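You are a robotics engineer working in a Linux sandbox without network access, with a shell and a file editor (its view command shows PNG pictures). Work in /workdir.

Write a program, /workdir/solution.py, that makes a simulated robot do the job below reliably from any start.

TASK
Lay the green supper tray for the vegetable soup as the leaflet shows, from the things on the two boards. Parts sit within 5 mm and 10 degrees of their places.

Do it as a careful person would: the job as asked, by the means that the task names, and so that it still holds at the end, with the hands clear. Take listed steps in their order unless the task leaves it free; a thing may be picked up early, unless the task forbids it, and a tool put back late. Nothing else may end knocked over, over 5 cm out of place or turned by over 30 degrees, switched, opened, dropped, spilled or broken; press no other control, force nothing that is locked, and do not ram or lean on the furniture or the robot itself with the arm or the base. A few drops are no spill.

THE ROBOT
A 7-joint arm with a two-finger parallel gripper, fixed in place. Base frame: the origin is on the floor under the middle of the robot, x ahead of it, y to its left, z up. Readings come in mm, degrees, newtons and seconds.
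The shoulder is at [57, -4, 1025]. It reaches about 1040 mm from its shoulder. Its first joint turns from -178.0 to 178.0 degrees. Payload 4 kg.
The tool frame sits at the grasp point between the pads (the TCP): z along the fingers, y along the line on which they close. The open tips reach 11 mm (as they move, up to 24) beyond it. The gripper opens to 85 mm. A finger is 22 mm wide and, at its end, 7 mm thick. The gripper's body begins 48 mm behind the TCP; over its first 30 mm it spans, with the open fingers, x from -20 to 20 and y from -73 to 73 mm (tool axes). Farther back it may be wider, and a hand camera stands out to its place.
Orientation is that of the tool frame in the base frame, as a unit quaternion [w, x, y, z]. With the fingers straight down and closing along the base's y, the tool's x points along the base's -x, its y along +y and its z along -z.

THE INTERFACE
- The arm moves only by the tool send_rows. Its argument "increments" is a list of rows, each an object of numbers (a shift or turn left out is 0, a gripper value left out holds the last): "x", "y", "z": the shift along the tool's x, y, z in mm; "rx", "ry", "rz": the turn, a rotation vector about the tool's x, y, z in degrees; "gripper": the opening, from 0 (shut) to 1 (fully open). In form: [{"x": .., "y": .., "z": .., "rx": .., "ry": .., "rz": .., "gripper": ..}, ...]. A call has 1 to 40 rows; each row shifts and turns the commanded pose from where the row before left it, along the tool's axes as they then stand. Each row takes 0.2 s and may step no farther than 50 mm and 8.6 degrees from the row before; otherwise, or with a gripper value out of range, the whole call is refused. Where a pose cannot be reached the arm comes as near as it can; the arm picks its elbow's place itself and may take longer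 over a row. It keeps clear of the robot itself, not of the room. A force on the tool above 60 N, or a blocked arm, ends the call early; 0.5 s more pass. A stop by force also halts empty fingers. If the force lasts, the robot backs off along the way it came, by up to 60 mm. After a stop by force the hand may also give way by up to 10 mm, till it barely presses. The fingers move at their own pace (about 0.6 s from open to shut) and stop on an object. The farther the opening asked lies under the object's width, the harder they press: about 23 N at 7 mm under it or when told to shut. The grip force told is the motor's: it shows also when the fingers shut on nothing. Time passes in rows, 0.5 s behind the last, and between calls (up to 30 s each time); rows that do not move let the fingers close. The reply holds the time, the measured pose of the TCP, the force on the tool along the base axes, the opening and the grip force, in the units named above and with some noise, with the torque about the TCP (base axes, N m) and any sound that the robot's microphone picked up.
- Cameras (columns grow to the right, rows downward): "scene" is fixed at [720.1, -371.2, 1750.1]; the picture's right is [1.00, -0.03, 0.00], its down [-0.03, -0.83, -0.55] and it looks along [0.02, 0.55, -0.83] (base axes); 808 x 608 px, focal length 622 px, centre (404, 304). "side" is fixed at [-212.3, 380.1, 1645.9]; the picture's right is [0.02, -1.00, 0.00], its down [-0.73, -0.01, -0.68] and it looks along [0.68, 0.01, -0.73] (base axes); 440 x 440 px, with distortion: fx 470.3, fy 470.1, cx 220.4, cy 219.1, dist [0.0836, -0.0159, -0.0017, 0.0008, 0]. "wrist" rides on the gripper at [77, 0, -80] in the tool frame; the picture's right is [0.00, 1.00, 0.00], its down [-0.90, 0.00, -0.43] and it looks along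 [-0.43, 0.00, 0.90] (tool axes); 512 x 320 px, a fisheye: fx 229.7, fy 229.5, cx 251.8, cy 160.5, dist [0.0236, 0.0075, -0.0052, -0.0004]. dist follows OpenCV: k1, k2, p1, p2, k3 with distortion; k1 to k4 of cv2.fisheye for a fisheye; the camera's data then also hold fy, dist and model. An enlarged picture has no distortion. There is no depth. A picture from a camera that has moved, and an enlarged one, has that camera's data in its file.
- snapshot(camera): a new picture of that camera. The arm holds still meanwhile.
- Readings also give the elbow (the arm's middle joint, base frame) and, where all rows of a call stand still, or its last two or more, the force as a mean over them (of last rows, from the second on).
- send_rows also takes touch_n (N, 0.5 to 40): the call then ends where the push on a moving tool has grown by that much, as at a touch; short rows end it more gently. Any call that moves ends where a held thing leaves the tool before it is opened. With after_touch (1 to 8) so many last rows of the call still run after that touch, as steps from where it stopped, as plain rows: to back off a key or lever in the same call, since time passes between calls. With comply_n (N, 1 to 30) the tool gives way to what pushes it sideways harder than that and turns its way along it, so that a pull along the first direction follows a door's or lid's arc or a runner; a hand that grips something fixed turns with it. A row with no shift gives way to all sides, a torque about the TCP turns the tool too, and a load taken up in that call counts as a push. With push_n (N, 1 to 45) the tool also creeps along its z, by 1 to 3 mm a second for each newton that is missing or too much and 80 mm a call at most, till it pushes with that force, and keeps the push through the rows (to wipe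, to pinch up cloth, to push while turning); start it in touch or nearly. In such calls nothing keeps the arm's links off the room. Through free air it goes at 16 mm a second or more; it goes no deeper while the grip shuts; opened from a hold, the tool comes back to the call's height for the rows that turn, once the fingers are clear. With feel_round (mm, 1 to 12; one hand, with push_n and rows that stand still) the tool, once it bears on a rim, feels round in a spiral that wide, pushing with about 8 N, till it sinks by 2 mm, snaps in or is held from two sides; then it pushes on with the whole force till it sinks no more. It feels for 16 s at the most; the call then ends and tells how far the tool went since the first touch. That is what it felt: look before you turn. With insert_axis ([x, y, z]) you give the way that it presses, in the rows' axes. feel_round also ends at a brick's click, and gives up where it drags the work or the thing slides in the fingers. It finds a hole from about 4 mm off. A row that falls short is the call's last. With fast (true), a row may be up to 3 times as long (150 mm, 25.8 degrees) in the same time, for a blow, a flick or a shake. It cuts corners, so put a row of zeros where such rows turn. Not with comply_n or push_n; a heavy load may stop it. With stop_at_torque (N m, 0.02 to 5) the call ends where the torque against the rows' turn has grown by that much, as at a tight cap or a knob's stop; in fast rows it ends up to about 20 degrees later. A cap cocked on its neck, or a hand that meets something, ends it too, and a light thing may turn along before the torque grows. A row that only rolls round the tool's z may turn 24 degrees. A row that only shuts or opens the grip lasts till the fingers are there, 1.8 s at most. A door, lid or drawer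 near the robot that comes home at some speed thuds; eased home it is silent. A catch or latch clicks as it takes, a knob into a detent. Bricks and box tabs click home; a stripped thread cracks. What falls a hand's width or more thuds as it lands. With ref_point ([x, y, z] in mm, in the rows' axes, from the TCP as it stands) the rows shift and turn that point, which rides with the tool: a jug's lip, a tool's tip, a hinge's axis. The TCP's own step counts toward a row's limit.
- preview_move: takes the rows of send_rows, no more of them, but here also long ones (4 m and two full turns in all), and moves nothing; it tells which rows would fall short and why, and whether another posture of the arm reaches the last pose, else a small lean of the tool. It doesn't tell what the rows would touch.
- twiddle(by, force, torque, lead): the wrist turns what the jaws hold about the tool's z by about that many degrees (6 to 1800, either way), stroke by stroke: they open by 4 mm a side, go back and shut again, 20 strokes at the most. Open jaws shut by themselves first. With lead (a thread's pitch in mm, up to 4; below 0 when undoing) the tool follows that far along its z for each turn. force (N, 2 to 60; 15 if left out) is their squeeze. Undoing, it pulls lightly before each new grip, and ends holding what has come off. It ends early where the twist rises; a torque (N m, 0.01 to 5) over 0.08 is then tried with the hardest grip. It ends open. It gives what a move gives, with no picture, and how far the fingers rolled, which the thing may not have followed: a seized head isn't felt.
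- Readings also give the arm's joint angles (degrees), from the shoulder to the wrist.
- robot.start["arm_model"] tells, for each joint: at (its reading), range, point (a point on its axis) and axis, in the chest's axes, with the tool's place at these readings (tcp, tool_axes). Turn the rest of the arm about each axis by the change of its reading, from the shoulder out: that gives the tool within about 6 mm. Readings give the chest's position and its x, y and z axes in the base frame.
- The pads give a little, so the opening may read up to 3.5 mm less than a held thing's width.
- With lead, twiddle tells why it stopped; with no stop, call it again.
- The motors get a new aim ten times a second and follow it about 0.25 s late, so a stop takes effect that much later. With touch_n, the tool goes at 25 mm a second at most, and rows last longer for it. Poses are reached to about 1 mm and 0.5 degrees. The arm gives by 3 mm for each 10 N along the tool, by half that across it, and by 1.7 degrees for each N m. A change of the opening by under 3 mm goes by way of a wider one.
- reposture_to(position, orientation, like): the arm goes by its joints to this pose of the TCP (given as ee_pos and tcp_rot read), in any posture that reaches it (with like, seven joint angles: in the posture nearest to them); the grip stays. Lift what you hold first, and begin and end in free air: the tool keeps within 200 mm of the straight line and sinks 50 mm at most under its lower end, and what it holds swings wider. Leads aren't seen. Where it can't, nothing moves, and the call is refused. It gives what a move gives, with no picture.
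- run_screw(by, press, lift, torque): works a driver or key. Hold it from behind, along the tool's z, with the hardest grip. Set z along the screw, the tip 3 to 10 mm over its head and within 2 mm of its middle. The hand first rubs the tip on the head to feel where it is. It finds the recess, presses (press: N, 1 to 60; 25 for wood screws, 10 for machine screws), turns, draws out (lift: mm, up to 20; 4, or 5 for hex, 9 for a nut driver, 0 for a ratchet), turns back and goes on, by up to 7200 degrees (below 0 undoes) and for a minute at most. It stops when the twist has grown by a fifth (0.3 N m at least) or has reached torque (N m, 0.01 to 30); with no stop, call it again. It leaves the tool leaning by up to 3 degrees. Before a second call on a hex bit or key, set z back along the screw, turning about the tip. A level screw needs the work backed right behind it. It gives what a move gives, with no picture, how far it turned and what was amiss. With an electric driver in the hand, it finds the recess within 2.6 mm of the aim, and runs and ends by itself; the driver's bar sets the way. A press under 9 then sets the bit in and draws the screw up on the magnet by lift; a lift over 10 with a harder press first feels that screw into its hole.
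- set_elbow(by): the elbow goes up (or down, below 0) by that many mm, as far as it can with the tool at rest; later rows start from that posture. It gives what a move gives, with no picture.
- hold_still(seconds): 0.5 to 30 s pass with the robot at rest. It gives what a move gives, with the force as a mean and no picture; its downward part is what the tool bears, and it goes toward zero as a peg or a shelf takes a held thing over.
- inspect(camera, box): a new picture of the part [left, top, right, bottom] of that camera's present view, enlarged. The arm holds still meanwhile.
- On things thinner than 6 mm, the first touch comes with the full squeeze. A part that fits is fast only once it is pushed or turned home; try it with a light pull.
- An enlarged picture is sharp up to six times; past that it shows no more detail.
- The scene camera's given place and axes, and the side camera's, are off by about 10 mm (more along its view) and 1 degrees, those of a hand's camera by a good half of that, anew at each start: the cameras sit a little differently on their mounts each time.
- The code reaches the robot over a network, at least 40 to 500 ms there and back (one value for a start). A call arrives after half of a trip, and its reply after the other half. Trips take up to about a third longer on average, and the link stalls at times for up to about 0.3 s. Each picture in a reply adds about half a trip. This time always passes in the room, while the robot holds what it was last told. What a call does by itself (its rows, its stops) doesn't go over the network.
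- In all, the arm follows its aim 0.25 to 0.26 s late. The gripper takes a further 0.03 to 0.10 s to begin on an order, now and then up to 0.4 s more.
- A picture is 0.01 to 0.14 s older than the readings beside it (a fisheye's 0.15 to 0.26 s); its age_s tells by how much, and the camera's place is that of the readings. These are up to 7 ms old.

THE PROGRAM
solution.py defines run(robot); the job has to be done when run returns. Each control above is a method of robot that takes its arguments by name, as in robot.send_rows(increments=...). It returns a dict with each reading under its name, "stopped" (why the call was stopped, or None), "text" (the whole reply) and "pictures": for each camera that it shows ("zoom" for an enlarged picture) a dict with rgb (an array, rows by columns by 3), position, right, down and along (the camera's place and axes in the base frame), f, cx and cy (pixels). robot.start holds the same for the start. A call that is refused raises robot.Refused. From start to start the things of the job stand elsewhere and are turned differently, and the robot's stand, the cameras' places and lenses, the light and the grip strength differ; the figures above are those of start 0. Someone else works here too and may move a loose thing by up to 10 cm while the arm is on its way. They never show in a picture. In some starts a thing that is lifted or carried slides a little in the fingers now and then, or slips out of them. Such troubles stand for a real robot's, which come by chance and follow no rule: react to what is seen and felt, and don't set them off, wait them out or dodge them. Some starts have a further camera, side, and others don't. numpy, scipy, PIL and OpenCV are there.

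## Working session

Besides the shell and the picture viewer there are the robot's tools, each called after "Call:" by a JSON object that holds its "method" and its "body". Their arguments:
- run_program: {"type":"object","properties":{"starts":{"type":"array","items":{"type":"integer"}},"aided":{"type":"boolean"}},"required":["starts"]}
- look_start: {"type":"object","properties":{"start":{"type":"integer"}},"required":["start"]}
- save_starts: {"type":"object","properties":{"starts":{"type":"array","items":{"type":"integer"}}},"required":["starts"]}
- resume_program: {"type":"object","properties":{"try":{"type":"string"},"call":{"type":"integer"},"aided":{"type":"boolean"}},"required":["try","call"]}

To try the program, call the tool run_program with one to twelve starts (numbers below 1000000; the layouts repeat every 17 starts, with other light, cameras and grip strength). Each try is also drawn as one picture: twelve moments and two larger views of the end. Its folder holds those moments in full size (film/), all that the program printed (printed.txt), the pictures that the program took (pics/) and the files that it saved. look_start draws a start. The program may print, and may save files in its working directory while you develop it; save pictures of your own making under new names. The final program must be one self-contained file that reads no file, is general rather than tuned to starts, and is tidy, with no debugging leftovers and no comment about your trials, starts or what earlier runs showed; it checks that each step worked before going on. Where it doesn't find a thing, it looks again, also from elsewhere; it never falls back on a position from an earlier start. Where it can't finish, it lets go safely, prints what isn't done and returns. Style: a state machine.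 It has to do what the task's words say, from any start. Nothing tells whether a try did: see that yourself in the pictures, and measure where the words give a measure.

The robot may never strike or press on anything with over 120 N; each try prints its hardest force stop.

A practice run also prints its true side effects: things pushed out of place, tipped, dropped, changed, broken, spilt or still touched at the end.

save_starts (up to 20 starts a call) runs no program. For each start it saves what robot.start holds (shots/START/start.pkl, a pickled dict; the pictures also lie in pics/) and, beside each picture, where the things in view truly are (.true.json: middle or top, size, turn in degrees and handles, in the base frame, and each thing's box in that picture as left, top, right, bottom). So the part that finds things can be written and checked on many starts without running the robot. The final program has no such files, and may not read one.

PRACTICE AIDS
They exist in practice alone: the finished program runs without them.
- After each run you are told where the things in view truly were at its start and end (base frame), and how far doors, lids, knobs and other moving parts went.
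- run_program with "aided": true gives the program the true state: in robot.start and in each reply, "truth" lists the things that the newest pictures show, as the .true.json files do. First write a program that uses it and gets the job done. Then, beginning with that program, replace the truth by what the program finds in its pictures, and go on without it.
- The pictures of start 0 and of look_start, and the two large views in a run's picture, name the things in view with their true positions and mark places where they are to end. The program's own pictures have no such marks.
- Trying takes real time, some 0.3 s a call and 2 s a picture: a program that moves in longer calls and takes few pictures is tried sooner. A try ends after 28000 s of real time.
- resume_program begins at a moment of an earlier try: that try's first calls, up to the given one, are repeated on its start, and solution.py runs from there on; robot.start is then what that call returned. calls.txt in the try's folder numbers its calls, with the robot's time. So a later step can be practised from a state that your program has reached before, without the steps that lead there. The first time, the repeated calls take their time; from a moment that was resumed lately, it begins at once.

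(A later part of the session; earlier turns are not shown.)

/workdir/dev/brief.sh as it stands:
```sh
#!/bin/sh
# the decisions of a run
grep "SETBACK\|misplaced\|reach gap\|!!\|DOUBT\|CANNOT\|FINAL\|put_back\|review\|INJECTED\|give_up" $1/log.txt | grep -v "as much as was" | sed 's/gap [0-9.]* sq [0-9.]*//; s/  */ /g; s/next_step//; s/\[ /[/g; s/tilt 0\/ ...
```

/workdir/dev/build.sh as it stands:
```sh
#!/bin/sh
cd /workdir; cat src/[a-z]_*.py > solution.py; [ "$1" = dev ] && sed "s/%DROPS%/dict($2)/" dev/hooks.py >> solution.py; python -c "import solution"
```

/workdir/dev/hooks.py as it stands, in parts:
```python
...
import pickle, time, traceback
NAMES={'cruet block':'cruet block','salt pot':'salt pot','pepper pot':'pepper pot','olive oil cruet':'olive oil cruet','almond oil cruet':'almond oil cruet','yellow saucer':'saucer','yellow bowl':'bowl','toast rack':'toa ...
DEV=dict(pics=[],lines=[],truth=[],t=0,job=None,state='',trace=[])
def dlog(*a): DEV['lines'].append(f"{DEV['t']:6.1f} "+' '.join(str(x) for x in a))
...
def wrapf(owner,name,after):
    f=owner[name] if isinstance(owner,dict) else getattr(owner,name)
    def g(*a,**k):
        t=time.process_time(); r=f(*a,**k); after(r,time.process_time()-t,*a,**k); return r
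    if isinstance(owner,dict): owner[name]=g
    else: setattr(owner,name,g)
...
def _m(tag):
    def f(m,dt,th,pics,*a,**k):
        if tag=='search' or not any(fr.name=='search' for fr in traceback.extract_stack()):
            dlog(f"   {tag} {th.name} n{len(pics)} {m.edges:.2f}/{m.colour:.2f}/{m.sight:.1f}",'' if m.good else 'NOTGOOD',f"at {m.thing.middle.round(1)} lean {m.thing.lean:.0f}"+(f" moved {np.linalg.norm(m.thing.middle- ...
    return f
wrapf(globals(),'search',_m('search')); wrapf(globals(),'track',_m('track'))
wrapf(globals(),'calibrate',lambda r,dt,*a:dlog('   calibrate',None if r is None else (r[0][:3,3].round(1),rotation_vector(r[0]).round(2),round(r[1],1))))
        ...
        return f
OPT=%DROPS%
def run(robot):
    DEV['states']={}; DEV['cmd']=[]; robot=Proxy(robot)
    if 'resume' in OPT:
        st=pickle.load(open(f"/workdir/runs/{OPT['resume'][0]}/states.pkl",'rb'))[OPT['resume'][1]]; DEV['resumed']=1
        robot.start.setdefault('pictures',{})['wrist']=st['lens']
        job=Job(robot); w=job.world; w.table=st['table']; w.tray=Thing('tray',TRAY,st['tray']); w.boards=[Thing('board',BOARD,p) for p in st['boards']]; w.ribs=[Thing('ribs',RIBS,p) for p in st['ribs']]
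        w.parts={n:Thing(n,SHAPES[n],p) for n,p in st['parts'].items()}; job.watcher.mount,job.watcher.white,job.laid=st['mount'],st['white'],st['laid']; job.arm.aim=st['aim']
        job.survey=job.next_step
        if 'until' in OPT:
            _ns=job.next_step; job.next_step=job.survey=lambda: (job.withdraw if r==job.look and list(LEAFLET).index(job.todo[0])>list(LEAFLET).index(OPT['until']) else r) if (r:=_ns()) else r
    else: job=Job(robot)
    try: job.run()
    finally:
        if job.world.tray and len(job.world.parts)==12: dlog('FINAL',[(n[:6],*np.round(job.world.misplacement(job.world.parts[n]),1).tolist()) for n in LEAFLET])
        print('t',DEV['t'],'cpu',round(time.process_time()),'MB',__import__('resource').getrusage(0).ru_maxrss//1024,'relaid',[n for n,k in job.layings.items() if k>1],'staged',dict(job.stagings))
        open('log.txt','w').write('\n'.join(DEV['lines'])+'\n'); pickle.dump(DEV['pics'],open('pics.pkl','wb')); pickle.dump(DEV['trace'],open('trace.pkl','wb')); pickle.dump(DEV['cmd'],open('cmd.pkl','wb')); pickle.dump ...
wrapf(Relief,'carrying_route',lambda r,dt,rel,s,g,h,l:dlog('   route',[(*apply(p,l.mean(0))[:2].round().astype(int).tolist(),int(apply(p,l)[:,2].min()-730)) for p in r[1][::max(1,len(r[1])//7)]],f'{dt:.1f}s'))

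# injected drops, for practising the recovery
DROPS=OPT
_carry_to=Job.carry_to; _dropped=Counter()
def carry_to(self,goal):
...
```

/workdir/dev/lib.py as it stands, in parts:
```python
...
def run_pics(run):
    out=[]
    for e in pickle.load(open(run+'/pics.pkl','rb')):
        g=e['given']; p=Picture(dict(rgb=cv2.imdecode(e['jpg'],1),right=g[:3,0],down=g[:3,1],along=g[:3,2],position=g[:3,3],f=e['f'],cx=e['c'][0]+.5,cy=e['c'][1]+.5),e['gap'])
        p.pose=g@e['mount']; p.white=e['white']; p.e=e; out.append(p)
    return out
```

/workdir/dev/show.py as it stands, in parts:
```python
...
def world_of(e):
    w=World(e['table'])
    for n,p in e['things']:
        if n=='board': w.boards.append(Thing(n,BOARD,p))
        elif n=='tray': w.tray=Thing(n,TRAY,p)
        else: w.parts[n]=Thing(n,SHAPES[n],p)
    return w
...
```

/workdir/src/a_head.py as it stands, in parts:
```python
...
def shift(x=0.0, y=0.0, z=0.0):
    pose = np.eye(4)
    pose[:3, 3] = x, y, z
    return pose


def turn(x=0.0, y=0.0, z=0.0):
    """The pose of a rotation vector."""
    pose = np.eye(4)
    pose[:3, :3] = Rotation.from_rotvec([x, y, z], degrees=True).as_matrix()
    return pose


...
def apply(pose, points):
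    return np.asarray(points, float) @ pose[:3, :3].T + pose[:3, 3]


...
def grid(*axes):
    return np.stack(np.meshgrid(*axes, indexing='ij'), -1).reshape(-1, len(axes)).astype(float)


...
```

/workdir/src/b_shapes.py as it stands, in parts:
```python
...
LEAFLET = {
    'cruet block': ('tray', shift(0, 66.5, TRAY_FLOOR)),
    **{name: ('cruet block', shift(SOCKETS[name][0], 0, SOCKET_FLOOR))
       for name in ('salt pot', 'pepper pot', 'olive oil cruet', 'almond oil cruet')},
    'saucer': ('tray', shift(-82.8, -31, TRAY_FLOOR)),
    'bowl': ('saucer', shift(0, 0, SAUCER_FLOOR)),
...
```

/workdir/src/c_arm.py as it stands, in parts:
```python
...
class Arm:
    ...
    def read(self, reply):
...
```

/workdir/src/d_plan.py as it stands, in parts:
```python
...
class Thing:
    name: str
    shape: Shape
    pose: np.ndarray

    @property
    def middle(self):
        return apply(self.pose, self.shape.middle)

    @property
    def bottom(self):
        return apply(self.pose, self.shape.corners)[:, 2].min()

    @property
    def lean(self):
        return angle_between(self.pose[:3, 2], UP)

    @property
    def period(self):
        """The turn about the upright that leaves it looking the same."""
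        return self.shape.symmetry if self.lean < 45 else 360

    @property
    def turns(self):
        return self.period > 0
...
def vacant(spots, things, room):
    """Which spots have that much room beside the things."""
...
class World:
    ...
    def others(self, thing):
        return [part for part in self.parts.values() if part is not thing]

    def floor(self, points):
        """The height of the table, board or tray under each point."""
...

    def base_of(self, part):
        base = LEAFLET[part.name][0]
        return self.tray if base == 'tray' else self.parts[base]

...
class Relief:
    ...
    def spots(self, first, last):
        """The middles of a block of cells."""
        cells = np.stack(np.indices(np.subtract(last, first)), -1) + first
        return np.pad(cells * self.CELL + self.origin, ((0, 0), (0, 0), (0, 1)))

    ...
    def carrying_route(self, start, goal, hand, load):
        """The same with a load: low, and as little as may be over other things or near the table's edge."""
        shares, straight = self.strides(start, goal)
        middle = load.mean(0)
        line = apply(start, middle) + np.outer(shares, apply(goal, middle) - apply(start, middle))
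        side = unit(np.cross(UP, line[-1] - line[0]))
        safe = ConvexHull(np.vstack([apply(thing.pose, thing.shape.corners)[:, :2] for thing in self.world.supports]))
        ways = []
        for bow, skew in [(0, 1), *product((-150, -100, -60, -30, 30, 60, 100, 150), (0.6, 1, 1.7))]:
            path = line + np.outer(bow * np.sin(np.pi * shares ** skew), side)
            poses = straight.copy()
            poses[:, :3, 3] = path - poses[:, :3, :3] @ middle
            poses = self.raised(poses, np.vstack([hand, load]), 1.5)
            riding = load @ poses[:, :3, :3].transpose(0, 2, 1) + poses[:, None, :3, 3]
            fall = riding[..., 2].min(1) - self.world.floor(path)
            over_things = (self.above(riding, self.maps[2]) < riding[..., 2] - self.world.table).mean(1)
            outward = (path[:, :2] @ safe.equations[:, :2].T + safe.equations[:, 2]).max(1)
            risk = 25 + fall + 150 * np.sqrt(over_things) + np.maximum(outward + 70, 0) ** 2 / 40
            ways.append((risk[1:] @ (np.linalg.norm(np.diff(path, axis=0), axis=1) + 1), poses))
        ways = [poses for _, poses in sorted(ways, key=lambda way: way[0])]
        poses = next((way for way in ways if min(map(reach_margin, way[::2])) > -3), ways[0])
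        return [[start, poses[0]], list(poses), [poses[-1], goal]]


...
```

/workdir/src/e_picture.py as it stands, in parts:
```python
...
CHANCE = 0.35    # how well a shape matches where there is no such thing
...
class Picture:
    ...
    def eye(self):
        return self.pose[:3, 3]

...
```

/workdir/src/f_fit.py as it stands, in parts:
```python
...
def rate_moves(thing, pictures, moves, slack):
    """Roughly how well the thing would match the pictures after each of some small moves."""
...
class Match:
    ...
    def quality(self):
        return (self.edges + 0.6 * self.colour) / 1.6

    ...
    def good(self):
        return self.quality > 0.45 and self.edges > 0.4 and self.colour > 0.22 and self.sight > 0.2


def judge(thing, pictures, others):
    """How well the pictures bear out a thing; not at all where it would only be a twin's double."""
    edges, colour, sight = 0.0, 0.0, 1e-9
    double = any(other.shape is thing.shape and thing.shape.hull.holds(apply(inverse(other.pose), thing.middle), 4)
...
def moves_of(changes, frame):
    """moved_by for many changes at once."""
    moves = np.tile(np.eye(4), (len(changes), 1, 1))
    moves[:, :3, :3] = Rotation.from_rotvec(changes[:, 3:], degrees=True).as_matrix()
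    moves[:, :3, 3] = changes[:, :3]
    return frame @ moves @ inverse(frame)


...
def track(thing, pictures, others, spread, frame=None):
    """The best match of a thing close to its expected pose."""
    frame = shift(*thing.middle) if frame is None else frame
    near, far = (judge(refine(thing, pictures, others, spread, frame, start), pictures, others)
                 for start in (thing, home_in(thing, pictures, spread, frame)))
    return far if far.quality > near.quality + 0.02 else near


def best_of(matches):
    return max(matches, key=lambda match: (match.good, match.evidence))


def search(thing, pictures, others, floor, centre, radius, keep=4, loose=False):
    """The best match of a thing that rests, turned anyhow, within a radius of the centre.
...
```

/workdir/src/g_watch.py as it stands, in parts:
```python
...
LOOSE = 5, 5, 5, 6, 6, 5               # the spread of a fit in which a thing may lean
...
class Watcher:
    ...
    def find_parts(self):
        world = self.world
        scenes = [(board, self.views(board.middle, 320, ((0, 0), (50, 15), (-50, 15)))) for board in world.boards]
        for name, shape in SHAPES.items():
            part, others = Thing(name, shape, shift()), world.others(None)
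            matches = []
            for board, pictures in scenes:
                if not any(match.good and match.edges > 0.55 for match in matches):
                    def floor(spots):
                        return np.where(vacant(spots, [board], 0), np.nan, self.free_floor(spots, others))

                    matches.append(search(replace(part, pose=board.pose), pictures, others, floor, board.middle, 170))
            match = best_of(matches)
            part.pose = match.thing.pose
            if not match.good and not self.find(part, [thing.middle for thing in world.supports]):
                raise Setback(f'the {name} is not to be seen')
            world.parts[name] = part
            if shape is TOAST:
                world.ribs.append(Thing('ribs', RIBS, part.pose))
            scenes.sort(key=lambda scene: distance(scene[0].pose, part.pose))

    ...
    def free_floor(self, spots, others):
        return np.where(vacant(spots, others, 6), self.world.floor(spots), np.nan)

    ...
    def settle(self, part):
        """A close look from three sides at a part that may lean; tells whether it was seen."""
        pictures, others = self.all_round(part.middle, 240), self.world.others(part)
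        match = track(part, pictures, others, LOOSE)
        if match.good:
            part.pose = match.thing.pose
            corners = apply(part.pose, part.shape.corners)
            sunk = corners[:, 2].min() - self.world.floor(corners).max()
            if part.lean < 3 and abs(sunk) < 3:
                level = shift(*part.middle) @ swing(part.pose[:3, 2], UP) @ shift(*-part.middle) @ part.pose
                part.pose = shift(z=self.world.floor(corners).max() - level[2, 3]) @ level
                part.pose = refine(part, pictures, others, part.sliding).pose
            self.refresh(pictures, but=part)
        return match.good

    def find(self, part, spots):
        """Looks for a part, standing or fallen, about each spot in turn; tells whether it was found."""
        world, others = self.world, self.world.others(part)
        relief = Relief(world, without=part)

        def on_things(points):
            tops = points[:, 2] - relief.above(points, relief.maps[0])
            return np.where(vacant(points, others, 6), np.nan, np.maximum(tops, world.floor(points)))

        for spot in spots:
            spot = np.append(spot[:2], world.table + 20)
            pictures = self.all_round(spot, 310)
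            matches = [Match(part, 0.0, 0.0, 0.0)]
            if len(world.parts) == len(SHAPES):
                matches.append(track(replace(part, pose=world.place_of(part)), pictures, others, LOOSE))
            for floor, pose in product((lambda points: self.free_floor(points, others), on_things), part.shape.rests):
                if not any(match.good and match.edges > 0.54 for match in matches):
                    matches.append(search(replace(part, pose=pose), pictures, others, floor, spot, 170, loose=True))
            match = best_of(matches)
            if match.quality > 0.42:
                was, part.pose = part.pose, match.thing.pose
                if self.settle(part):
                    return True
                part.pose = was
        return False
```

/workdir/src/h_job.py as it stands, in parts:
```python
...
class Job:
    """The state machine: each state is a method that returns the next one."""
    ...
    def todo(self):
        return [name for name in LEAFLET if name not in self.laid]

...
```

```bash
cd /workdir; sh dev/brief.sh runs/024_start124 260 | grep -v DOUBT; grep -A200 "INJ" runs/024_start124/log.txt | grep "search\|track\|pic" | cut -c1-130 | sed 's/toast rack//' | head -70
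```

```text
 696.8 toast rack reach score 30.7 w53 pick 142 [6. 8. 0.] place 53
 733.8 INJECTED DROP [480. 319. 829.] height 81
 735.4 SETBACK it slipped out of the fingers
1073.5 toast rack reach score 15.5 w53 pick -87 [27. 1. 0.] place 53
1149.1 toast rack  misplaced [0.7 0.1] out/side -0.1 -0.7 ERR [0.3 -0.7 -0.4] yaw 0.1 TRAY ERR [-0. 0.1 -0.1] yaw 0.3
1156.7 FINAL [('cruet ', 2.0, 0.1), ('salt p', 0.9, 0.0), ('pepper', 0.9, 0.0), ('olive ', 2.0, 0.0), ('almond', 0.5, 0.0), ('saucer', 1.0, 0.0), ('bowl', 0.1, 0.0), ('toast ', 0.7, 0.1), ('far to', 314.1, 7.6), ('middle', 311.8, 7.7), ('near t', 309.5, 7.9), 
 742.8    pic 4
 746.9    pic 5
 752.0    pic 6
 759.9    pic 7
 759.9    track  n3 0.05/0.00/3.0 NOTGOOD at [585.4 197.4 746.7] lean 7 moved 22.7 ERR [ 131.4 -146.6  -43.3] tilt 7/43 
 759.9    search  n3 0.18/0.86/2.8 NOTGOOD at [443.9 146.2 746.1] lean 16 ERR [ -10.1 -197.8  -43.9] tilt 16/43 yaw 43.6
 759.9    search  n3 0.27/0.88/2.6 NOTGOOD at [457.6 145.5 774.1] lean 99 ERR [   3.6 -198.5  -15.9] tilt 99/43 yaw -77.
 759.9    search  n3 0.21/0.77/2.9 NOTGOOD at [415.1 186.3 757.3] lean 90 ERR [ -38.9 -157.7  -32.7] tilt 90/43 yaw 41.4
 759.9    search  n3 0.40/0.87/2.8 NOTGOOD at [448.1 136.4 726.7] lean 170 ERR [  -5.9 -207.6  -63.3] tilt 170/43 yaw 42
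 759.9    search  n3 0.35/0.81/2.8 NOTGOOD at [455.3 343.5 804. ] lean 11 ERR [ 1.3 -0.5 14. ] tilt 11/43 yaw 1.6 4.2s
 759.9    search  n3 0.53/0.81/2.2  at [457.4 325.4 807.5] lean 92 ERR [  3.4 -18.6  17.5] tilt 92/43 yaw -46.3 4.0s
 759.9    search  n3 0.27/0.74/2.4 NOTGOOD at [472.1 334.9 797.7] lean 86 ERR [18.1 -9.1  7.7] tilt 86/43 yaw 2.1 4.5s
 759.9    search  n3 0.47/0.78/2.5  at [454.6 343.9 788.9] lean 171 ERR [ 0.6 -0.1 -1.1] tilt 171/43 yaw 0.8 4.1s
 794.0    pic 8
 799.1    pic 9
 807.2    pic 10
 807.2    track  n3 0.35/0.85/2.5 NOTGOOD at [449.8 327.3 809.4] lean 95 moved 8.1 ERR [ -4.2 -16.7  19.4] tilt 95/43 ya
 812.9    pic 11
 818.0    pic 12
 826.1    pic 13
 826.1    track  n3 0.02/0.00/0.8 NOTGOOD at [600.6 214.8 749.9] lean 1 moved 1.5 ERR [ 146.6 -129.2  -40.1] tilt 1/43 y
 826.1    search  n3 0.19/0.81/2.8 NOTGOOD at [374.3 214.9 744. ] lean 16 ERR [ -79.7 -129.1  -46. ] tilt 16/43 yaw 40.0
 826.1    search  n3 0.34/0.67/3.0 NOTGOOD at [262.5 359.9 773.9] lean 109 ERR [-191.5   15.9  -16.1] tilt 109/43 yaw -6
 826.1    search  n3 0.24/0.78/2.8 NOTGOOD at [396.5 220.1 753.1] lean 77 ERR [ -57.5 -123.9  -36.9] tilt 77/43 yaw 40.4
 826.1    search  n3 0.37/0.78/2.9 NOTGOOD at [361.  224.7 730. ] lean 170 ERR [ -93.  -119.3  -60. ] tilt 170/43 yaw 41
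 826.1    search  n3 0.24/0.81/2.9 NOTGOOD at [450.1 342.1 811.9] lean 20 ERR [-3.9 -1.9 21.9] tilt 20/43 yaw -6.5 3.4s
 826.1    search  n3 0.30/0.79/2.4 NOTGOOD at [444.4 334.7 824.3] lean 95 ERR [-9.6 -9.3 34.3] tilt 95/43 yaw -53.3 3.9s
 826.1    search  n3 0.22/0.81/2.5 NOTGOOD at [437.2 338.7 796.9] lean 90 ERR [-16.8  -5.3   6.9] tilt 90/43 yaw 0.8 4.6
 826.1    search  n3 0.31/0.81/3.0 NOTGOOD at [452.5 337.  807.9] lean 174 ERR [-1.5 -7.  17.9] tilt 174/43 yaw -2.1 4.7
 860.8    pic 14
 866.4    pic 15
 874.0    pic 16
 874.0    track  n3 0.26/0.74/3.0 NOTGOOD at [358.3 220.5 726.2] lean 179 moved 6.2 ERR [ -95.7 -123.5  -63.8] tilt 179/
 879.8    pic 17
 884.8    pic 18
 892.5    pic 19
 892.5    track  n3 0.00/0.00/0.0 NOTGOOD at [599.8 214.9 748.5] lean 0 moved 0.1 ERR [ 145.8 -129.1  -41.5] tilt 0/43 y
 892.5    search  n3 0.16/0.78/3.0 NOTGOOD at [163.1 422.6 738.6] lean 8 ERR [-290.9   78.6  -51.4] tilt 8/43 yaw 42.4 7
 892.5    search  n3 0.26/0.82/3.0 NOTGOOD at [187.2 420.  770.1] lean 97 ERR [-266.8   76.   -19.9] tilt 97/43 yaw -46.
 892.5    search  n3 0.24/0.81/2.5 NOTGOOD at [315.1 293.6 753.1] lean 76 ERR [-138.9  -50.4  -36.9] tilt 76/43 yaw 40.7
 892.5    search  n3 0.36/0.75/2.8 NOTGOOD at [135.6 453.3 741.7] lean 160 ERR [-318.4  109.3  -48.3] tilt 160/43 yaw 38
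 892.5    search  n3 0.17/0.75/1.8 NOTGOOD at [444.2 344.1 808.7] lean 2 ERR [-9.8  0.1 18.7] tilt 2/43 yaw -22.7 3.5s
 892.5    search  n3 0.18/0.86/1.6 NOTGOOD at [431.3 336.8 837.4] lean 92 ERR [-22.7  -7.2  47.4] tilt 92/43 yaw -49.2 3
 892.5    search  n3 0.17/0.78/1.4 NOTGOOD at [437.3 348.8 818.2] lean 91 ERR [-16.7   4.8  28.2] tilt 91/43 yaw -63.6 3
 892.5    search  n3 0.24/0.75/1.9 NOTGOOD at [442.3 341.  804.4] lean 176 ERR [-11.7  -3.   14.4] tilt 176/43 yaw -13.6
 926.3    pic 20
 931.1    pic 21
 939.0    pic 22
 939.0    track  n3 0.08/0.76/3.0 NOTGOOD at [124.  444.2 737.4] lean 160 moved 15.4 ERR [-330.   100.2  -52.6] tilt 160
 946.6    pic 23
 951.6    pic 24
 959.4    pic 25
 959.4    track  n3 0.00/0.00/0.0 NOTGOOD at [599.9 214.8 748.6] lean 0 moved 0.0 ERR [ 145.9 -129.2  -41.4] tilt 0/43 y
 959.4    search  n3 0.17/0.78/3.0 NOTGOOD at [154.3 434.  747.2] lean 12 ERR [-299.7   90.   -42.8] tilt 12/43 yaw 44.2
 959.4    search  n3 0.23/0.83/3.0 NOTGOOD at [186.6 420.7 771.6] lean 96 ERR [-267.4   76.7  -18.4] tilt 96/43 yaw -60.
 959.4    search  n3 0.26/0.73/2.7 NOTGOOD at [298.  314.2 761.9] lean 75 ERR [-156.   -29.8  -28.1] tilt 75/43 yaw 40.7
 959.4    search  n3 0.37/0.73/2.8 NOTGOOD at [135.9 453.2 742.1] lean 161 ERR [-318.1  109.2  -47.9] tilt 161/43 yaw 38
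 959.4    search  n3 0.20/0.71/1.9 NOTGOOD at [444.  344.2 803.7] lean 19 ERR [-10.    0.2  13.7] tilt 19/43 yaw -82.1 2
 959.4    search  n3 0.19/0.80/1.6 NOTGOOD at [430.8 335.9 837.2] lean 91 ERR [-23.2  -8.1  47.2] tilt 91/43 yaw 44.1 2.
 959.4    search  n3 0.19/0.72/1.4 NOTGOOD at [437.3 347.8 817.2] lean 89 ERR [-16.7   3.8  27.2] tilt 89/43 yaw -66.2 2
 959.4    search  n3 0.23/0.72/1.9 NOTGOOD at [442.7 341.5 804.3] lean 175 ERR [-11.3  -2.5  14.3] tilt 175/43 yaw -14.2
 992.9    pic 26
 997.9    pic 27
1006.0    pic 28
1006.0    track  n3 0.08/0.77/3.0 NOTGOOD at [124.2 445.4 735.5] lean 159 moved 15.5 ERR [-329.8  101.4  -54.5] tilt 159
1013.3    pic 29
1018.6    pic 30
1026.1    pic 31
1026.1    track  n3 0.01/0.01/0.9 NOTGOOD at [600.5 217.  747. ] lean 1 moved 2.8 ERR [ 146.5 -127.   -43. ] tilt 1/43 y
1026.1    search  n3 0.00/0.00/0.0 NOTGOOD at [ 0.   0.  15.5] lean 0 ERR [-454.  -344.  -774.5] tilt 0/43 yaw 87.0 4.9s
```

```bash
cd /workdir; cat > /tmp/e1.py <<'EOF'
from dev.ed import *
s=open('src/f_fit.py').read()
open('src/f_fit.py','w').write(s.rstrip('\n')+'''


def tumble(thing, pictures, others, keep=8):
    """The best match of a thing that is about where it is thought to be, but leans anyhow."""
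    shape, seeds = thing.shape, []
    moves = moves_of(grid(*[np.arange(-21, 22, 7)] * 3, [0], [0], [0]), np.eye(4))
    for lean, spin in product(range(20, 101, 20), range(0, shape.symmetry or 1, 20)):
        for around in np.linspace(0, 360, round(18 * np.sin(np.radians(lean))), endpoint=False):
            pose = shift(*thing.middle) @ turn(z=around) @ turn(y=lean) @ turn(z=spin) @ shift(*-shape.middle)
            scores = rate_moves(replace(thing, pose=pose), pictures, moves, 4)
            seeds.append((scores.max(), moves[scores.argmax()] @ pose))
    seeds.sort(key=lambda seed: -seed[0])
    return best_of(track(replace(thing, pose=pose), pictures, others, (7, 7, 7, 10, 10, 10)) for _, pose in seeds[:keep])
''')
sub('src/d_plan.py','''    def base_of(self, part):
''','''    @property
    def outline(self):
        """The sides of the area that the tray and the boards take up: outward normals and offsets."""
        return ConvexHull(np.vstack([apply(thing.pose, thing.shape.corners)[:, :2] for thing in self.supports])).equations

    def on_table(self, spots):
        """Which spots lie behind the table's edge, which runs close in front of the tray and the boards."""
        front = np.array([side for side in self.outline if side[:2] @ self.tray.pose[:2, 1] < -0.9])
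        return (spots[:, :2] @ front[:, :2].T + front[:, 2]).max(1) < 55

    def base_of(self, part):
''')
sub('src/d_plan.py','''        safe = ConvexHull(np.vstack([apply(thing.pose, thing.shape.corners)[:, :2] for thing in self.world.supports]))
        ways = []
''','''        outline, ways = self.world.outline, []
''')
sub('src/d_plan.py',"(path[:, :2] @ safe.equations[:, :2].T + safe.equations[:, 2]).max(1)","(path[:, :2] @ outline[:, :2].T + outline[:, 2]).max(1)")
sub('src/g_watch.py',"return np.where(vacant(spots, others, 6), self.world.floor(spots), np.nan)","return np.where(vacant(spots, others, 6) & self.world.on_table(spots), self.world.floor(spots), np.nan)")
sub('src/g_watch.py','''                if not any(match.good and match.edges > 0.54 for match in matches):
                    matches.append(search(replace(part, pose=pose), pictures, others, floor, spot, 170, loose=True))
            match = best_of(matches)
''','''                if not any(match.clear for match in matches):
                    matches.append(search(replace(part, pose=pose), pictures, others, floor, spot, 170, loose=True))
            match = best_of(matches)
            if match.quality > CHANCE and not match.clear:
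                match = best_of([match, tumble(match.thing, pictures, others)])
''')
sub('src/g_watch.py',"if not any(match.good and match.edges > 0.55 for match in matches):","if not any(match.clear for match in matches):")
sub('src/f_fit.py','''self.colour > 0.22 and self.sight > 0.2
''','''self.colour > 0.22 and self.sight > 0.2

    @property
    def clear(self):
        return self.good and self.edges > 0.55
''')
sub('dev/hooks.py',"wrapf(globals(),'track',_m('track'))","wrapf(globals(),'track',_m('track')); wrapf(globals(),'tumble',_m('tumble'))")
sub('dev/hooks.py',"if tag=='search' or not any(fr.name=='search' for fr in","if tag!='track' or not any(fr.name in('search','tumble') for fr in")
EOF
PYTHONPATH=$PYTHONPATH:/workdir python /tmp/e1.py; sh dev/build.sh; cat > dev/t_tumble.py <<'EOF'
from dev.lib import *
from dev.show import world_of
P=run_pics('runs/024_start124')
for idx,mids in (((5,6,7),[(457.4,325.4,807.5),(472,335,798)]),((11,12,13),[(452.5,337,807.9)])):
    pics=[P[i] for i in idx]; w=world_of(pics[0].e); th=w.parts['toast rack']
    for mid in mids:
        th.pose=shift(*mid)@shift(*-th.shape.middle); t=time.time(); m=tumble(th,pics,w.others(th))
        print(round(m.edges,2),round(m.colour,2),round(m.sight,1),m.thing.middle.round(1),round(m.thing.lean),round(time.time()-t,1))
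print(w.on_table(np.array([[444,146,0],[540,298,0],[338,391,0],[300,330,0],[135,453,0],[750,-80,0],[200,549,0.]])))
EOF
python -m dev.t_tumble; grep -A200 "INJ" runs/024_start124/log.txt | grep "search\|track" | cut -c1-130 | sed 's/toast rack//' | sed -n 52,62p
```

```text
0.44 0.87 2.0 [454.6 323.4 771.9] 92 20.4
0.55 0.73 1.9 [454.1 343.4 790.5] 42 17.2
0.56 0.77 2.0 [453.6 343.4 790.7] 42 19.7
[False  True  True  True False  True  True]
1089.6    search  n1 0.29/0.82/1.0 NOTGOOD at [459.8 400.1 775.1] lean 42 ERR [  5.8  56.1 -14.9] tilt 42/43 yaw -13.9 1
1097.9    track  n1 0.67/0.71/0.5  at [453.4 344.5 790.2] lean 42 moved 0.7 ERR [-0.6  0.5  0.2] tilt 42/43 yaw 0.1 0.3s
1097.9    search  n1 0.37/0.64/0.8 NOTGOOD at [462.6 426.3 775.1] lean 42 ERR [  8.6  82.3 -14.9] tilt 42/43 yaw -14.3 1
1102.8    track  n1 0.68/0.74/0.9  at [452.7 344.5 817.4] lean 44 moved 0.4 ERR [-0.3  0.5 -0.6] tilt 44/43 yaw 0.6 0.3s
1112.4    track  n1 0.69/0.70/0.9  at [599.9 214.2 775.7] lean 0 moved 0.9 ERR [-0.1  0.2 -0.3] tilt 0/1 yaw -0.3 0.4s
1149.1    track tray n3 0.95/0.83/1.6  at [540.  298.1 737.3] lean 0 moved 0.2 ERR [-0.   0.1 -0.1] tilt 0/0 yaw 0.3 1.6s
1149.1    track  n3 0.57/0.61/3.0  at [600.3 214.3 748.6] lean 0 moved 0.7 ERR [ 0.3 -0.7 -0.4] tilt 0/0 yaw 0.1 0.4s
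1149.1    search  n3 0.57/0.62/3.0  at [600.3 214.3 748.6] lean 0 ERR [ 0.3 -0.7 -0.4] tilt 0/0 yaw 0.1 3.2s
```

```bash
cd /workdir; cat > dev/t_tumble.py <<'EOF'
from dev.lib import *
from dev.show import world_of
P=run_pics('runs/024_start124')
def tumble2(thing, pictures, others, keep=16,step=7,n=4,slack=4):
    shape, seeds = thing.shape, []
    moves = moves_of(grid(*[np.arange(-n,n+1)*step] * 3, [0], [0], [0]), np.eye(4))
    for lean, spin in product(range(20, 101, 20), range(0, shape.symmetry or 1, 20)):
        for around in np.linspace(0, 360, round(18 * np.sin(np.radians(lean))), endpoint=False):
            pose = shift(*thing.middle) @ turn(z=around) @ turn(y=lean) @ turn(z=spin) @ shift(*-shape.middle)
            scores = rate_moves(replace(thing, pose=pose), pictures, moves, slack)
            seeds.append((scores.max(), moves[scores.argmax()] @ pose))
    seeds.sort(key=lambda seed: -seed[0])
    M=[track(replace(thing, pose=pose), pictures, others, (7, 7, 7, 10, 10, 10)) for _, pose in seeds[:keep]]
    print([(round(float(s),2),round(Thing('',shape,p).lean),round(m.thing.lean),round(float(m.edges),2)) for (s,p),m in zip(seeds,M)])
    return best_of(M)
for idx,mids in (((5,6,7),[(457.4,325.4,807.5)]),((17,18,19),[(442,341,804)])):
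    pics=[P[i] for i in idx]; w=world_of(pics[0].e); th=w.parts['toast rack']
    for mid in mids:
        th.pose=shift(*mid)@shift(*-th.shape.middle); t=time.time(); m=tumble2(th,pics,w.others(th))
        print(round(m.edges,2),round(m.colour,2),round(m.sight,1),m.thing.middle.round(1),round(m.thing.lean),round(time.time()-t,1))
EOF
python -m dev.t_tumble; python -m dev.show runs/024_start124 +5 +6 +7 > /dev/null
```

```text
[(3.03, 100, 96, 0.47), (3.02, 80, 92, 0.44), (3.01, 60, 65, 0.41), (2.98, 100, 106, 0.33), (2.96, 40, 43, 0.55), (2.93, 60, 62, 0.4), (2.93, 40, 51, 0.29), (2.92, 80, 81, 0.34), (2.91, 100, 96, 0.2), (2.9, 80, 92, 0.35), (2.88, 80, 110, 0.35), (2.88, 60, 64, 0.41), (2.87, 80, 81, 0.38), (2.85, 60, 65, 0.36), (2.83, 100, 103, 0.29), (2.83, 20, 27, 0.39)]
0.44 0.87 2.0 [454.6 323.4 771.9] 92 33.4
[(2.0, 100, 102, 0.17), (1.9, 100, 102, 0.16), (1.87, 60, 61, 0.18), (1.87, 100, 111, 0.22), (1.85, 60, 62, 0.27), (1.85, 40, 41, 0.21), (1.84, 60, 59, 0.2), (1.82, 60, 56, 0.25), (1.82, 40, 43, 0.58), (1.81, 100, 111, 0.19), (1.81, 100, 107, 0.17), (1.8, 100, 106, 0.22), (1.76, 60, 58, 0.16), (1.76, 60, 54, 0.16), (1.75, 40, 46, 0.2), (1.74, 40, 41, 0.36)]
0.58 0.78 1.1 [454.2 342.9 790.5] 43 35.6
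```

View /workdir/pics/a.png

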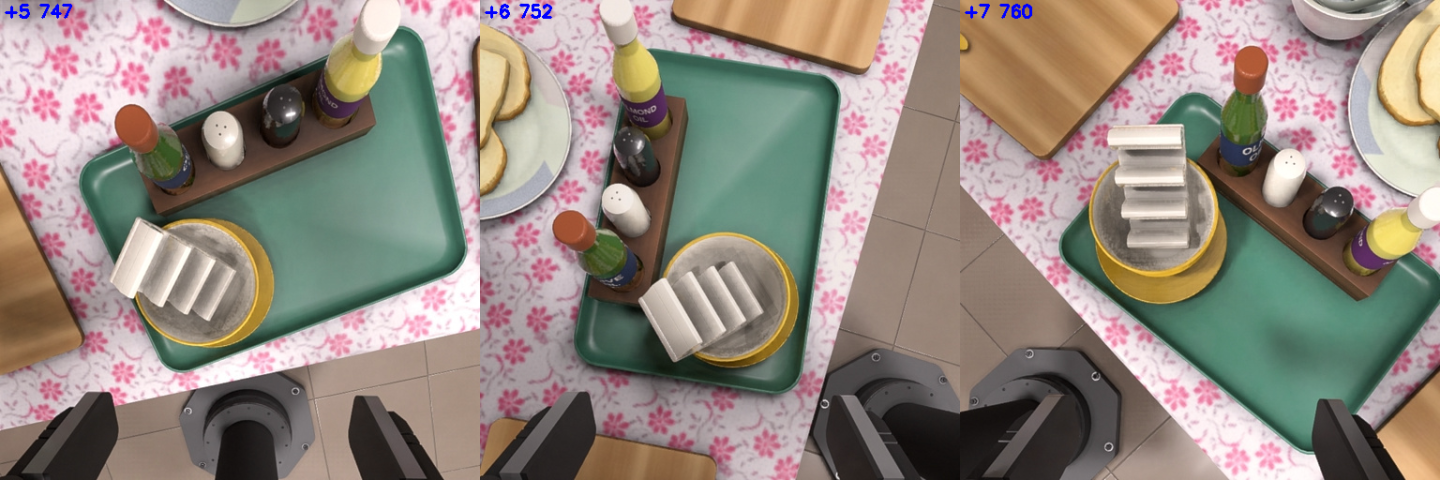

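```bash
cd /workdir; cat > /tmp/e1.py <<'EOF'
from dev.ed import *
sub('src/g_watch.py','''            if match.quality > CHANCE and not match.clear:
                match = best_of([match, tumble(match.thing, pictures, others)])
''','')
sub('src/g_watch.py','''        match = track(part, pictures, others, LOOSE)
        if match.good:
''','''        match = track(part, pictures, others, LOOSE)
        if match.colour > 0.3 and not match.clear:
            tumbled = tumble(match.thing, pictures, others)
            match = tumbled if tumbled.good and tumbled.edges > max(0.5, match.edges + 0.04) else match
        if match.good:
''')
sub('src/f_fit.py',"def tumble(thing, pictures, others, keep=8):","def tumble(thing, pictures, others, keep=16):")
sub('src/f_fit.py',"np.arange(-21, 22, 7)","np.arange(-28, 29, 7)")
sub('src/f_fit.py',"(self.edges + 0.6 * self.colour) / 1.6","(self.edges + 0.6 * min(self.colour, 0.65)) / 1.6")
EOF
PYTHONPATH=$PYTHONPATH:/workdir python /tmp/e1.py; sh dev/build.sh; cat > dev/t_tumble.py <<'EOF'
from dev.lib import *
from dev.show import world_of
P=run_pics('runs/024_start124')
for idx,mids in (((8,9,10),[(449.8,327.3,809.4),(472,335,798)]),):
    pics=[P[i] for i in idx]; w=world_of(pics[0].e); th=w.parts['toast rack']
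    for mid in mids:
        th.pose=shift(*mid)@shift(*-th.shape.middle); t=time.time(); m=tumble(th,pics,w.others(th))
        print(round(m.edges,2),round(m.colour,2),round(m.sight,1),m.thing.middle.round(1),round(m.thing.lean),round(time.time()-t,1))
EOF
python -m dev.t_tumble
```

```text
0.55 0.75 1.9 [453.7 344.2 789.5] 44 31.8
0.55 0.85 2.1 [453.5 340.2 761.4] 103 35.3
```

```bash
cd /workdir; cat > /tmp/e1.py <<'EOF'
from dev.ed import *
cut('src/f_fit.py',"def tumble(",None,'''def tumble(thing, pictures, others, table, keep=16):
    """The best match of a thing that is about where it is thought to be, but leans anyhow."""
    shape, seeds = thing.shape, []
    moves = moves_of(grid(*[np.arange(-28, 29, 7)] * 3, [0], [0], [0]), np.eye(4))
    for lean, spin in product(range(20, 101, 20), range(0, shape.symmetry or 1, 20)):
        for around in np.linspace(0, 360, round(18 * np.sin(np.radians(lean))), endpoint=False):
            turned = turn(z=around) @ turn(y=lean) @ turn(z=spin)
            trial = replace(thing, pose=shift(*thing.middle) @ turned @ shift(*-shape.middle))
            scores = rate_moves(trial, pictures, moves, 4) * (trial.bottom + moves[:, 2, 3] > table - 4)
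            seeds.append((scores.max(), replace(trial, pose=moves[scores.argmax()] @ trial.pose)))
    seeds.sort(key=lambda seed: -seed[0])
    return best_of(track(trial, pictures, others, (7, 7, 7, 10, 10, 10)) for _, trial in seeds[:keep])
''')
sub('src/g_watch.py',"tumble(match.thing, pictures, others)","tumble(match.thing, pictures, others, self.world.table)")
sub('dev/t_tumble.py',"w.others(th))","w.others(th),730)")
sub('dev/t_tumble.py',"[(449.8,327.3,809.4),(472,335,798)]","[(472,335,798),(437,337,820)]")
EOF
PYTHONPATH=$PYTHONPATH:/workdir python /tmp/e1.py; sh dev/build.sh; python -m dev.t_tumble
```

```text
0.46 0.84 2.1 [454.  336.9 774.6] 107 31.5
0.55 0.75 1.9 [453.7 344.1 789.5] 43 35.3
```

```bash
cd /workdir; cat > /tmp/e1.py <<'EOF'
from dev.ed import *
sub('src/f_fit.py',"table, keep=16)","table, keep=24)")
sub('dev/hooks.py',"OPT=%DROPS%\n","""OPT=%DROPS%
import os
OPT.update(OPT.get('s'+os.getcwd().split('start')[-1],{}))
""")
sub('dev/hooks.py',"""        if 'until' in OPT:
            _ns=job.next_step; job.next_step=job.survey=lambda: (job.withdraw if r==job.look and list(LEAFLET).index(job.todo[0])>list(LEAFLET).index(OPT['until']) else r) if (r:=_ns()) else r
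    else: job=Job(robot)
""","""    else: job=Job(robot)
    _ns=job.next_step; shove=dict(OPT.get('shove',{})); orig=dict(LEAFLET)
    for n,(du,dv,_) in shove.items(): LEAFLET[n]=('tray',shift(du,dv)@LEAFLET[n][1])
    def ns():
        for n,(_,_,last) in list(shove.items()):
            if last in job.laid: LEAFLET[n]=orig[n]; del shove[n]; dlog('INJECTED SHOVE',n)
        r=_ns()
        return job.withdraw if 'until' in OPT and r==job.look and list(LEAFLET).index(job.todo[0])>list(LEAFLET).index(OPT['until']) else r
    job.next_step=ns
    if 'resume' in OPT: job.survey=ns
""")
EOF
PYTHONPATH=$PYTHONPATH:/workdir python /tmp/e1.py; sh dev/build.sh dev "s130=dict(shove={'cruet block':(40,0,'olive oil cruet')},until='bowl',bowl=1,at=(.3,.9)),s131=dict(shove={'toast rack':(-30,0,'middle toast')}),s132=dict(shove={'saucer':(30,-5,'bowl')},spoon=1,over='bowl',late=1)"
```

```text
(no output)
```

Call:
{"method": "run_program", "body": {"starts": [130,131,132], "aided": true}}

```text
start 130: the program ran to its end; ended at 609 s after 257 calls; force stops 0; side effects: none; picture: runs/025_start130/film.png
truly, at the start (base frame, mm): green supper tray middle [514.0, 331.0, 738.0], turned -44.0 degrees; cruet block middle [786.0, 115.0, 752.0], turned -43.0 degrees; olive oil cruet middle [673.0, 119.0, 797.0], turned -43.0 degrees; salt pot middle [625.0, 68.0, 769.0], turned -43.0 degrees; pepper pot middle [724.0, 70.0, 769.0], turned -43.0 degrees; almond oil cruet middle [675.0, 20.0, 797.0], turned -43.0 degrees; yellow saucer middle [253.0, 627.0, 749.0], turned -50.0 degrees; yellow bowl middle [350.0, 516.0, 766.0], turned -50.0 degrees; toast rack middle [267.0, 446.0, 754.0], turned 40.0 degrees; toast half middle [754.0, -69.0,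 768.0], turned -43.0 degrees; toast half middle [779.0, -43.0, 768.0], turned -43.0 degrees; toast half middle [804.0, -16.0, 768.0], turned -43.0 degrees; yellow spoon middle [181.0, 545.0, 750.0], turned -50.0 degrees; beech board middle [756.0, 47.0, 742.0], turned -43.0 degrees
truly, at the end (base frame, mm): green supper tray middle [514.0, 331.0, 738.0], turned -44.0 degrees; cruet block middle [590.0, 350.0, 747.0], turned -45.0 degrees; olive oil cruet middle [687.0, 135.0, 797.0], turned 0.0 degrees; salt pot middle [574.0, 368.0, 770.0], turned -45.0 degrees; pepper pot middle [652.0, 80.0, 769.0], turned -44.0 degrees; almond oil cruet middle [675.0, 20.0, 797.0], turned -43.0 degrees; yellow saucer middle [253.0, 627.0, 749.0], turned -50.0 degrees; yellow bowl middle [350.0, 516.0, 766.0], turned -50.0 degrees; toast rack middle [267.0, 446.0, 754.0], turned 40.0 degrees; toast half middle [754.0, -69.0, 768.0], turned -43.0 degrees; toast half middle [779.0, -43.0, 768.0], turned -43.0 degrees; toast half middle [804.0, -17.0, 768.0], turned -43.0 degrees; yellow spoon middle [181.0, 545.0, 750.0], turned -50.0 degrees; soup spoon middle [638.0, 557.0, 768.0], turned -48.0 degrees; bread slice middle [746.0, 473.0, 769.0]; bread plate middle [728.0, 468.0, 749.0], turned -45.0 degrees
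salt pot: the hand cannot get at it
salt pot: the hand cannot get at it
salt pot: the hand cannot get at it
salt pot: the hand cannot get at it
salt pot: the hand cannot get at it
salt pot: the hand cannot get at it
salt pot: the hand cannot get at it
salt pot: the hand cannot get at it
salt pot: the hand cannot get at it
salt pot: the hand cannot get at it
Not done: cruet block, pepper pot, olive oil cruet, almond oil cruet, saucer, bowl, toast rack, far toast, middle toast, near toast, spoon.
t 608.9 cpu 172 MB 744 relaid [] staged {'olive oil cruet': 1, 'pepper pot': 1}

start 131: the program ran to its end; ended at 1584 s after 649 calls; force stops 0; side effects: none; picture: runs/025_start131/film.png
truly, at the start (base frame, mm): green supper tray middle [538.0, 300.0, 738.0], turned -37.0 degrees; cruet block middle [791.0, 112.0, 752.0], turned -46.0 degrees; olive oil cruet middle [678.0, 121.0, 797.0], turned -46.0 degrees; salt pot middle [628.0, 72.0, 769.0], turned -46.0 degrees; pepper pot middle [727.0, 71.0, 769.0], turned -46.0 degrees; almond oil cruet middle [677.0, 22.0, 797.0], turned -46.0 degrees; yellow saucer middle [243.0, 644.0, 749.0], turned -47.0 degrees; yellow bowl middle [345.0, 538.0, 766.0], turned -47.0 degrees; toast rack middle [266.0, 464.0, 754.0], turned 43.0 degrees; toast half middle [752.0, -70.0, 768.0], turned -46.0 degrees; toast half middle [778.0, -44.0, 768.0], turned -46.0 degrees; toast half middle [804.0, -19.0, 768.0], turned -46.0 degrees; yellow spoon middle [175.0, 558.0, 750.0], turned -47.0 degrees; beech board middle [759.0, 46.0, 742.0], turned -46.0 degrees
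truly, at the end (base frame, mm): green supper tray middle [538.0, 299.0, 738.0], turned -37.0 degrees; cruet block middle [580.0, 354.0, 747.0], turned -37.0 degrees; olive oil cruet middle [522.0, 398.0, 798.0], turned -37.0 degrees; salt pot middle [561.0, 369.0, 770.0], turned -36.0 degrees; pepper pot middle [601.0, 340.0, 770.0], turned -36.0 degrees; almond oil cruet middle [639.0, 310.0, 798.0], turned -36.0 degrees; yellow saucer middle [455.0, 323.0, 744.0], turned -38.0 degrees; yellow bowl middle [454.0, 324.0, 765.0], turned -37.0 degrees; toast rack middle [598.0, 215.0, 749.0], turned -37.0 degrees; toast half middle [597.0, 216.0, 769.0], turned -37.0 degrees; toast half middle [613.0, 236.0, 769.0], turned -37.0 degrees; toast half middle [582.0, 195.0, 769.0], turned -37.0 degrees; yellow spoon middle [525.0, 263.0, 745.0], turned -127.0 degrees; beech board middle [759.0, 46.0, 742.0], turned -46.0 degrees; bread plate middle [728.0, 468.0, 749.0], turned -45.0 degrees; bread slice middle [746.0, 473.0, 769.0]
cruet block: the fingers met something beside it
pepper pot: it stops short of its place
The tray is laid.
t 1583.4 cpu 335 MB 753 relaid ['toast rack', 'far toast', 'middle toast'] staged {'middle toast': 1, 'far toast': 1}

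start 132: the program ran to its end; ended at 978 s after 428 calls; force stops 0; side effects: none; picture: runs/025_start132/film.png
truly, at the start (base frame, mm): green supper tray middle [530.0, 320.0, 738.0], turned -41.0 degrees; cruet block middle [805.0, 161.0, 752.0], turned -45.0 degrees; olive oil cruet middle [692.0, 167.0, 797.0], turned -45.0 degrees; salt pot middle [642.0, 117.0, 769.0], turned -45.0 degrees; pepper pot middle [741.0, 118.0, 769.0], turned -45.0 degrees; almond oil cruet middle [692.0, 68.0, 797.0], turned -45.0 degrees; yellow saucer middle [247.0, 633.0, 749.0], turned -37.0 degrees; yellow bowl middle [366.0, 546.0, 766.0], turned -37.0 degrees; toast rack middle [301.0, 460.0, 754.0], turned 53.0 degrees; toast half middle [769.0, -22.0, 768.0], turned -45.0 degrees; toast half middle [794.0, 4.0, 768.0], turned -45.0 degrees; toast half middle [820.0, 29.0, 768.0], turned -45.0 degrees; yellow spoon middle [195.0, 537.0, 750.0], turned -37.0 degrees; beech board middle [282.0, 559.0, 734.0], turned -37.0 degrees
truly, at the end (base frame, mm): green supper tray middle [530.0, 320.0, 738.0], turned -41.0 degrees; cruet block middle [575.0, 371.0, 747.0], turned -41.0 degrees; olive oil cruet middle [520.0, 419.0, 798.0], turned -41.0 degrees; salt pot middle [558.0, 387.0, 770.0], turned -41.0 degrees; pepper pot middle [594.0, 356.0, 770.0], turned -42.0 degrees; almond oil cruet middle [632.0, 323.0, 798.0], turned -41.0 degrees; yellow saucer middle [467.0, 328.0, 744.0], turned -43.0 degrees; yellow bowl middle [292.0, 607.0, 766.0], turned -1.0 degrees; toast rack middle [301.0, 460.0, 754.0], turned 53.0 degrees; toast half middle [769.0, -22.0, 768.0], turned -45.0 degrees; toast half middle [794.0, 4.0, 768.0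], turned -45.0 degrees; toast half middle [820.0, 29.0, 768.0], turned -45.0 degrees; yellow spoon middle [195.0, 537.0, 750.0], turned -37.0 degrees; bread plate middle [728.0, 468.0, 749.0], turned -45.0 degrees; bread slice middle [746.0, 473.0, 769.0]; soup spoon middle [638.0, 557.0, 768.0], turned -48.0 degrees
saucer: it is no longer where it was
saucer: it is no longer where it was
saucer: it is no longer where it was
saucer: it is no longer where it was
saucer: it is not to be seen in the hand
saucer: it is not to be seen in the hand
saucer: it is no longer where it was
saucer: it is no longer where it was
saucer: it is no longer where it was
saucer: it is no longer where it was
Not done: saucer, bowl, toast rack, far toast, middle toast, near toast, spoon.
t 977.6 cpu 227 MB 739 relaid [] staged {'bowl': 1}
```

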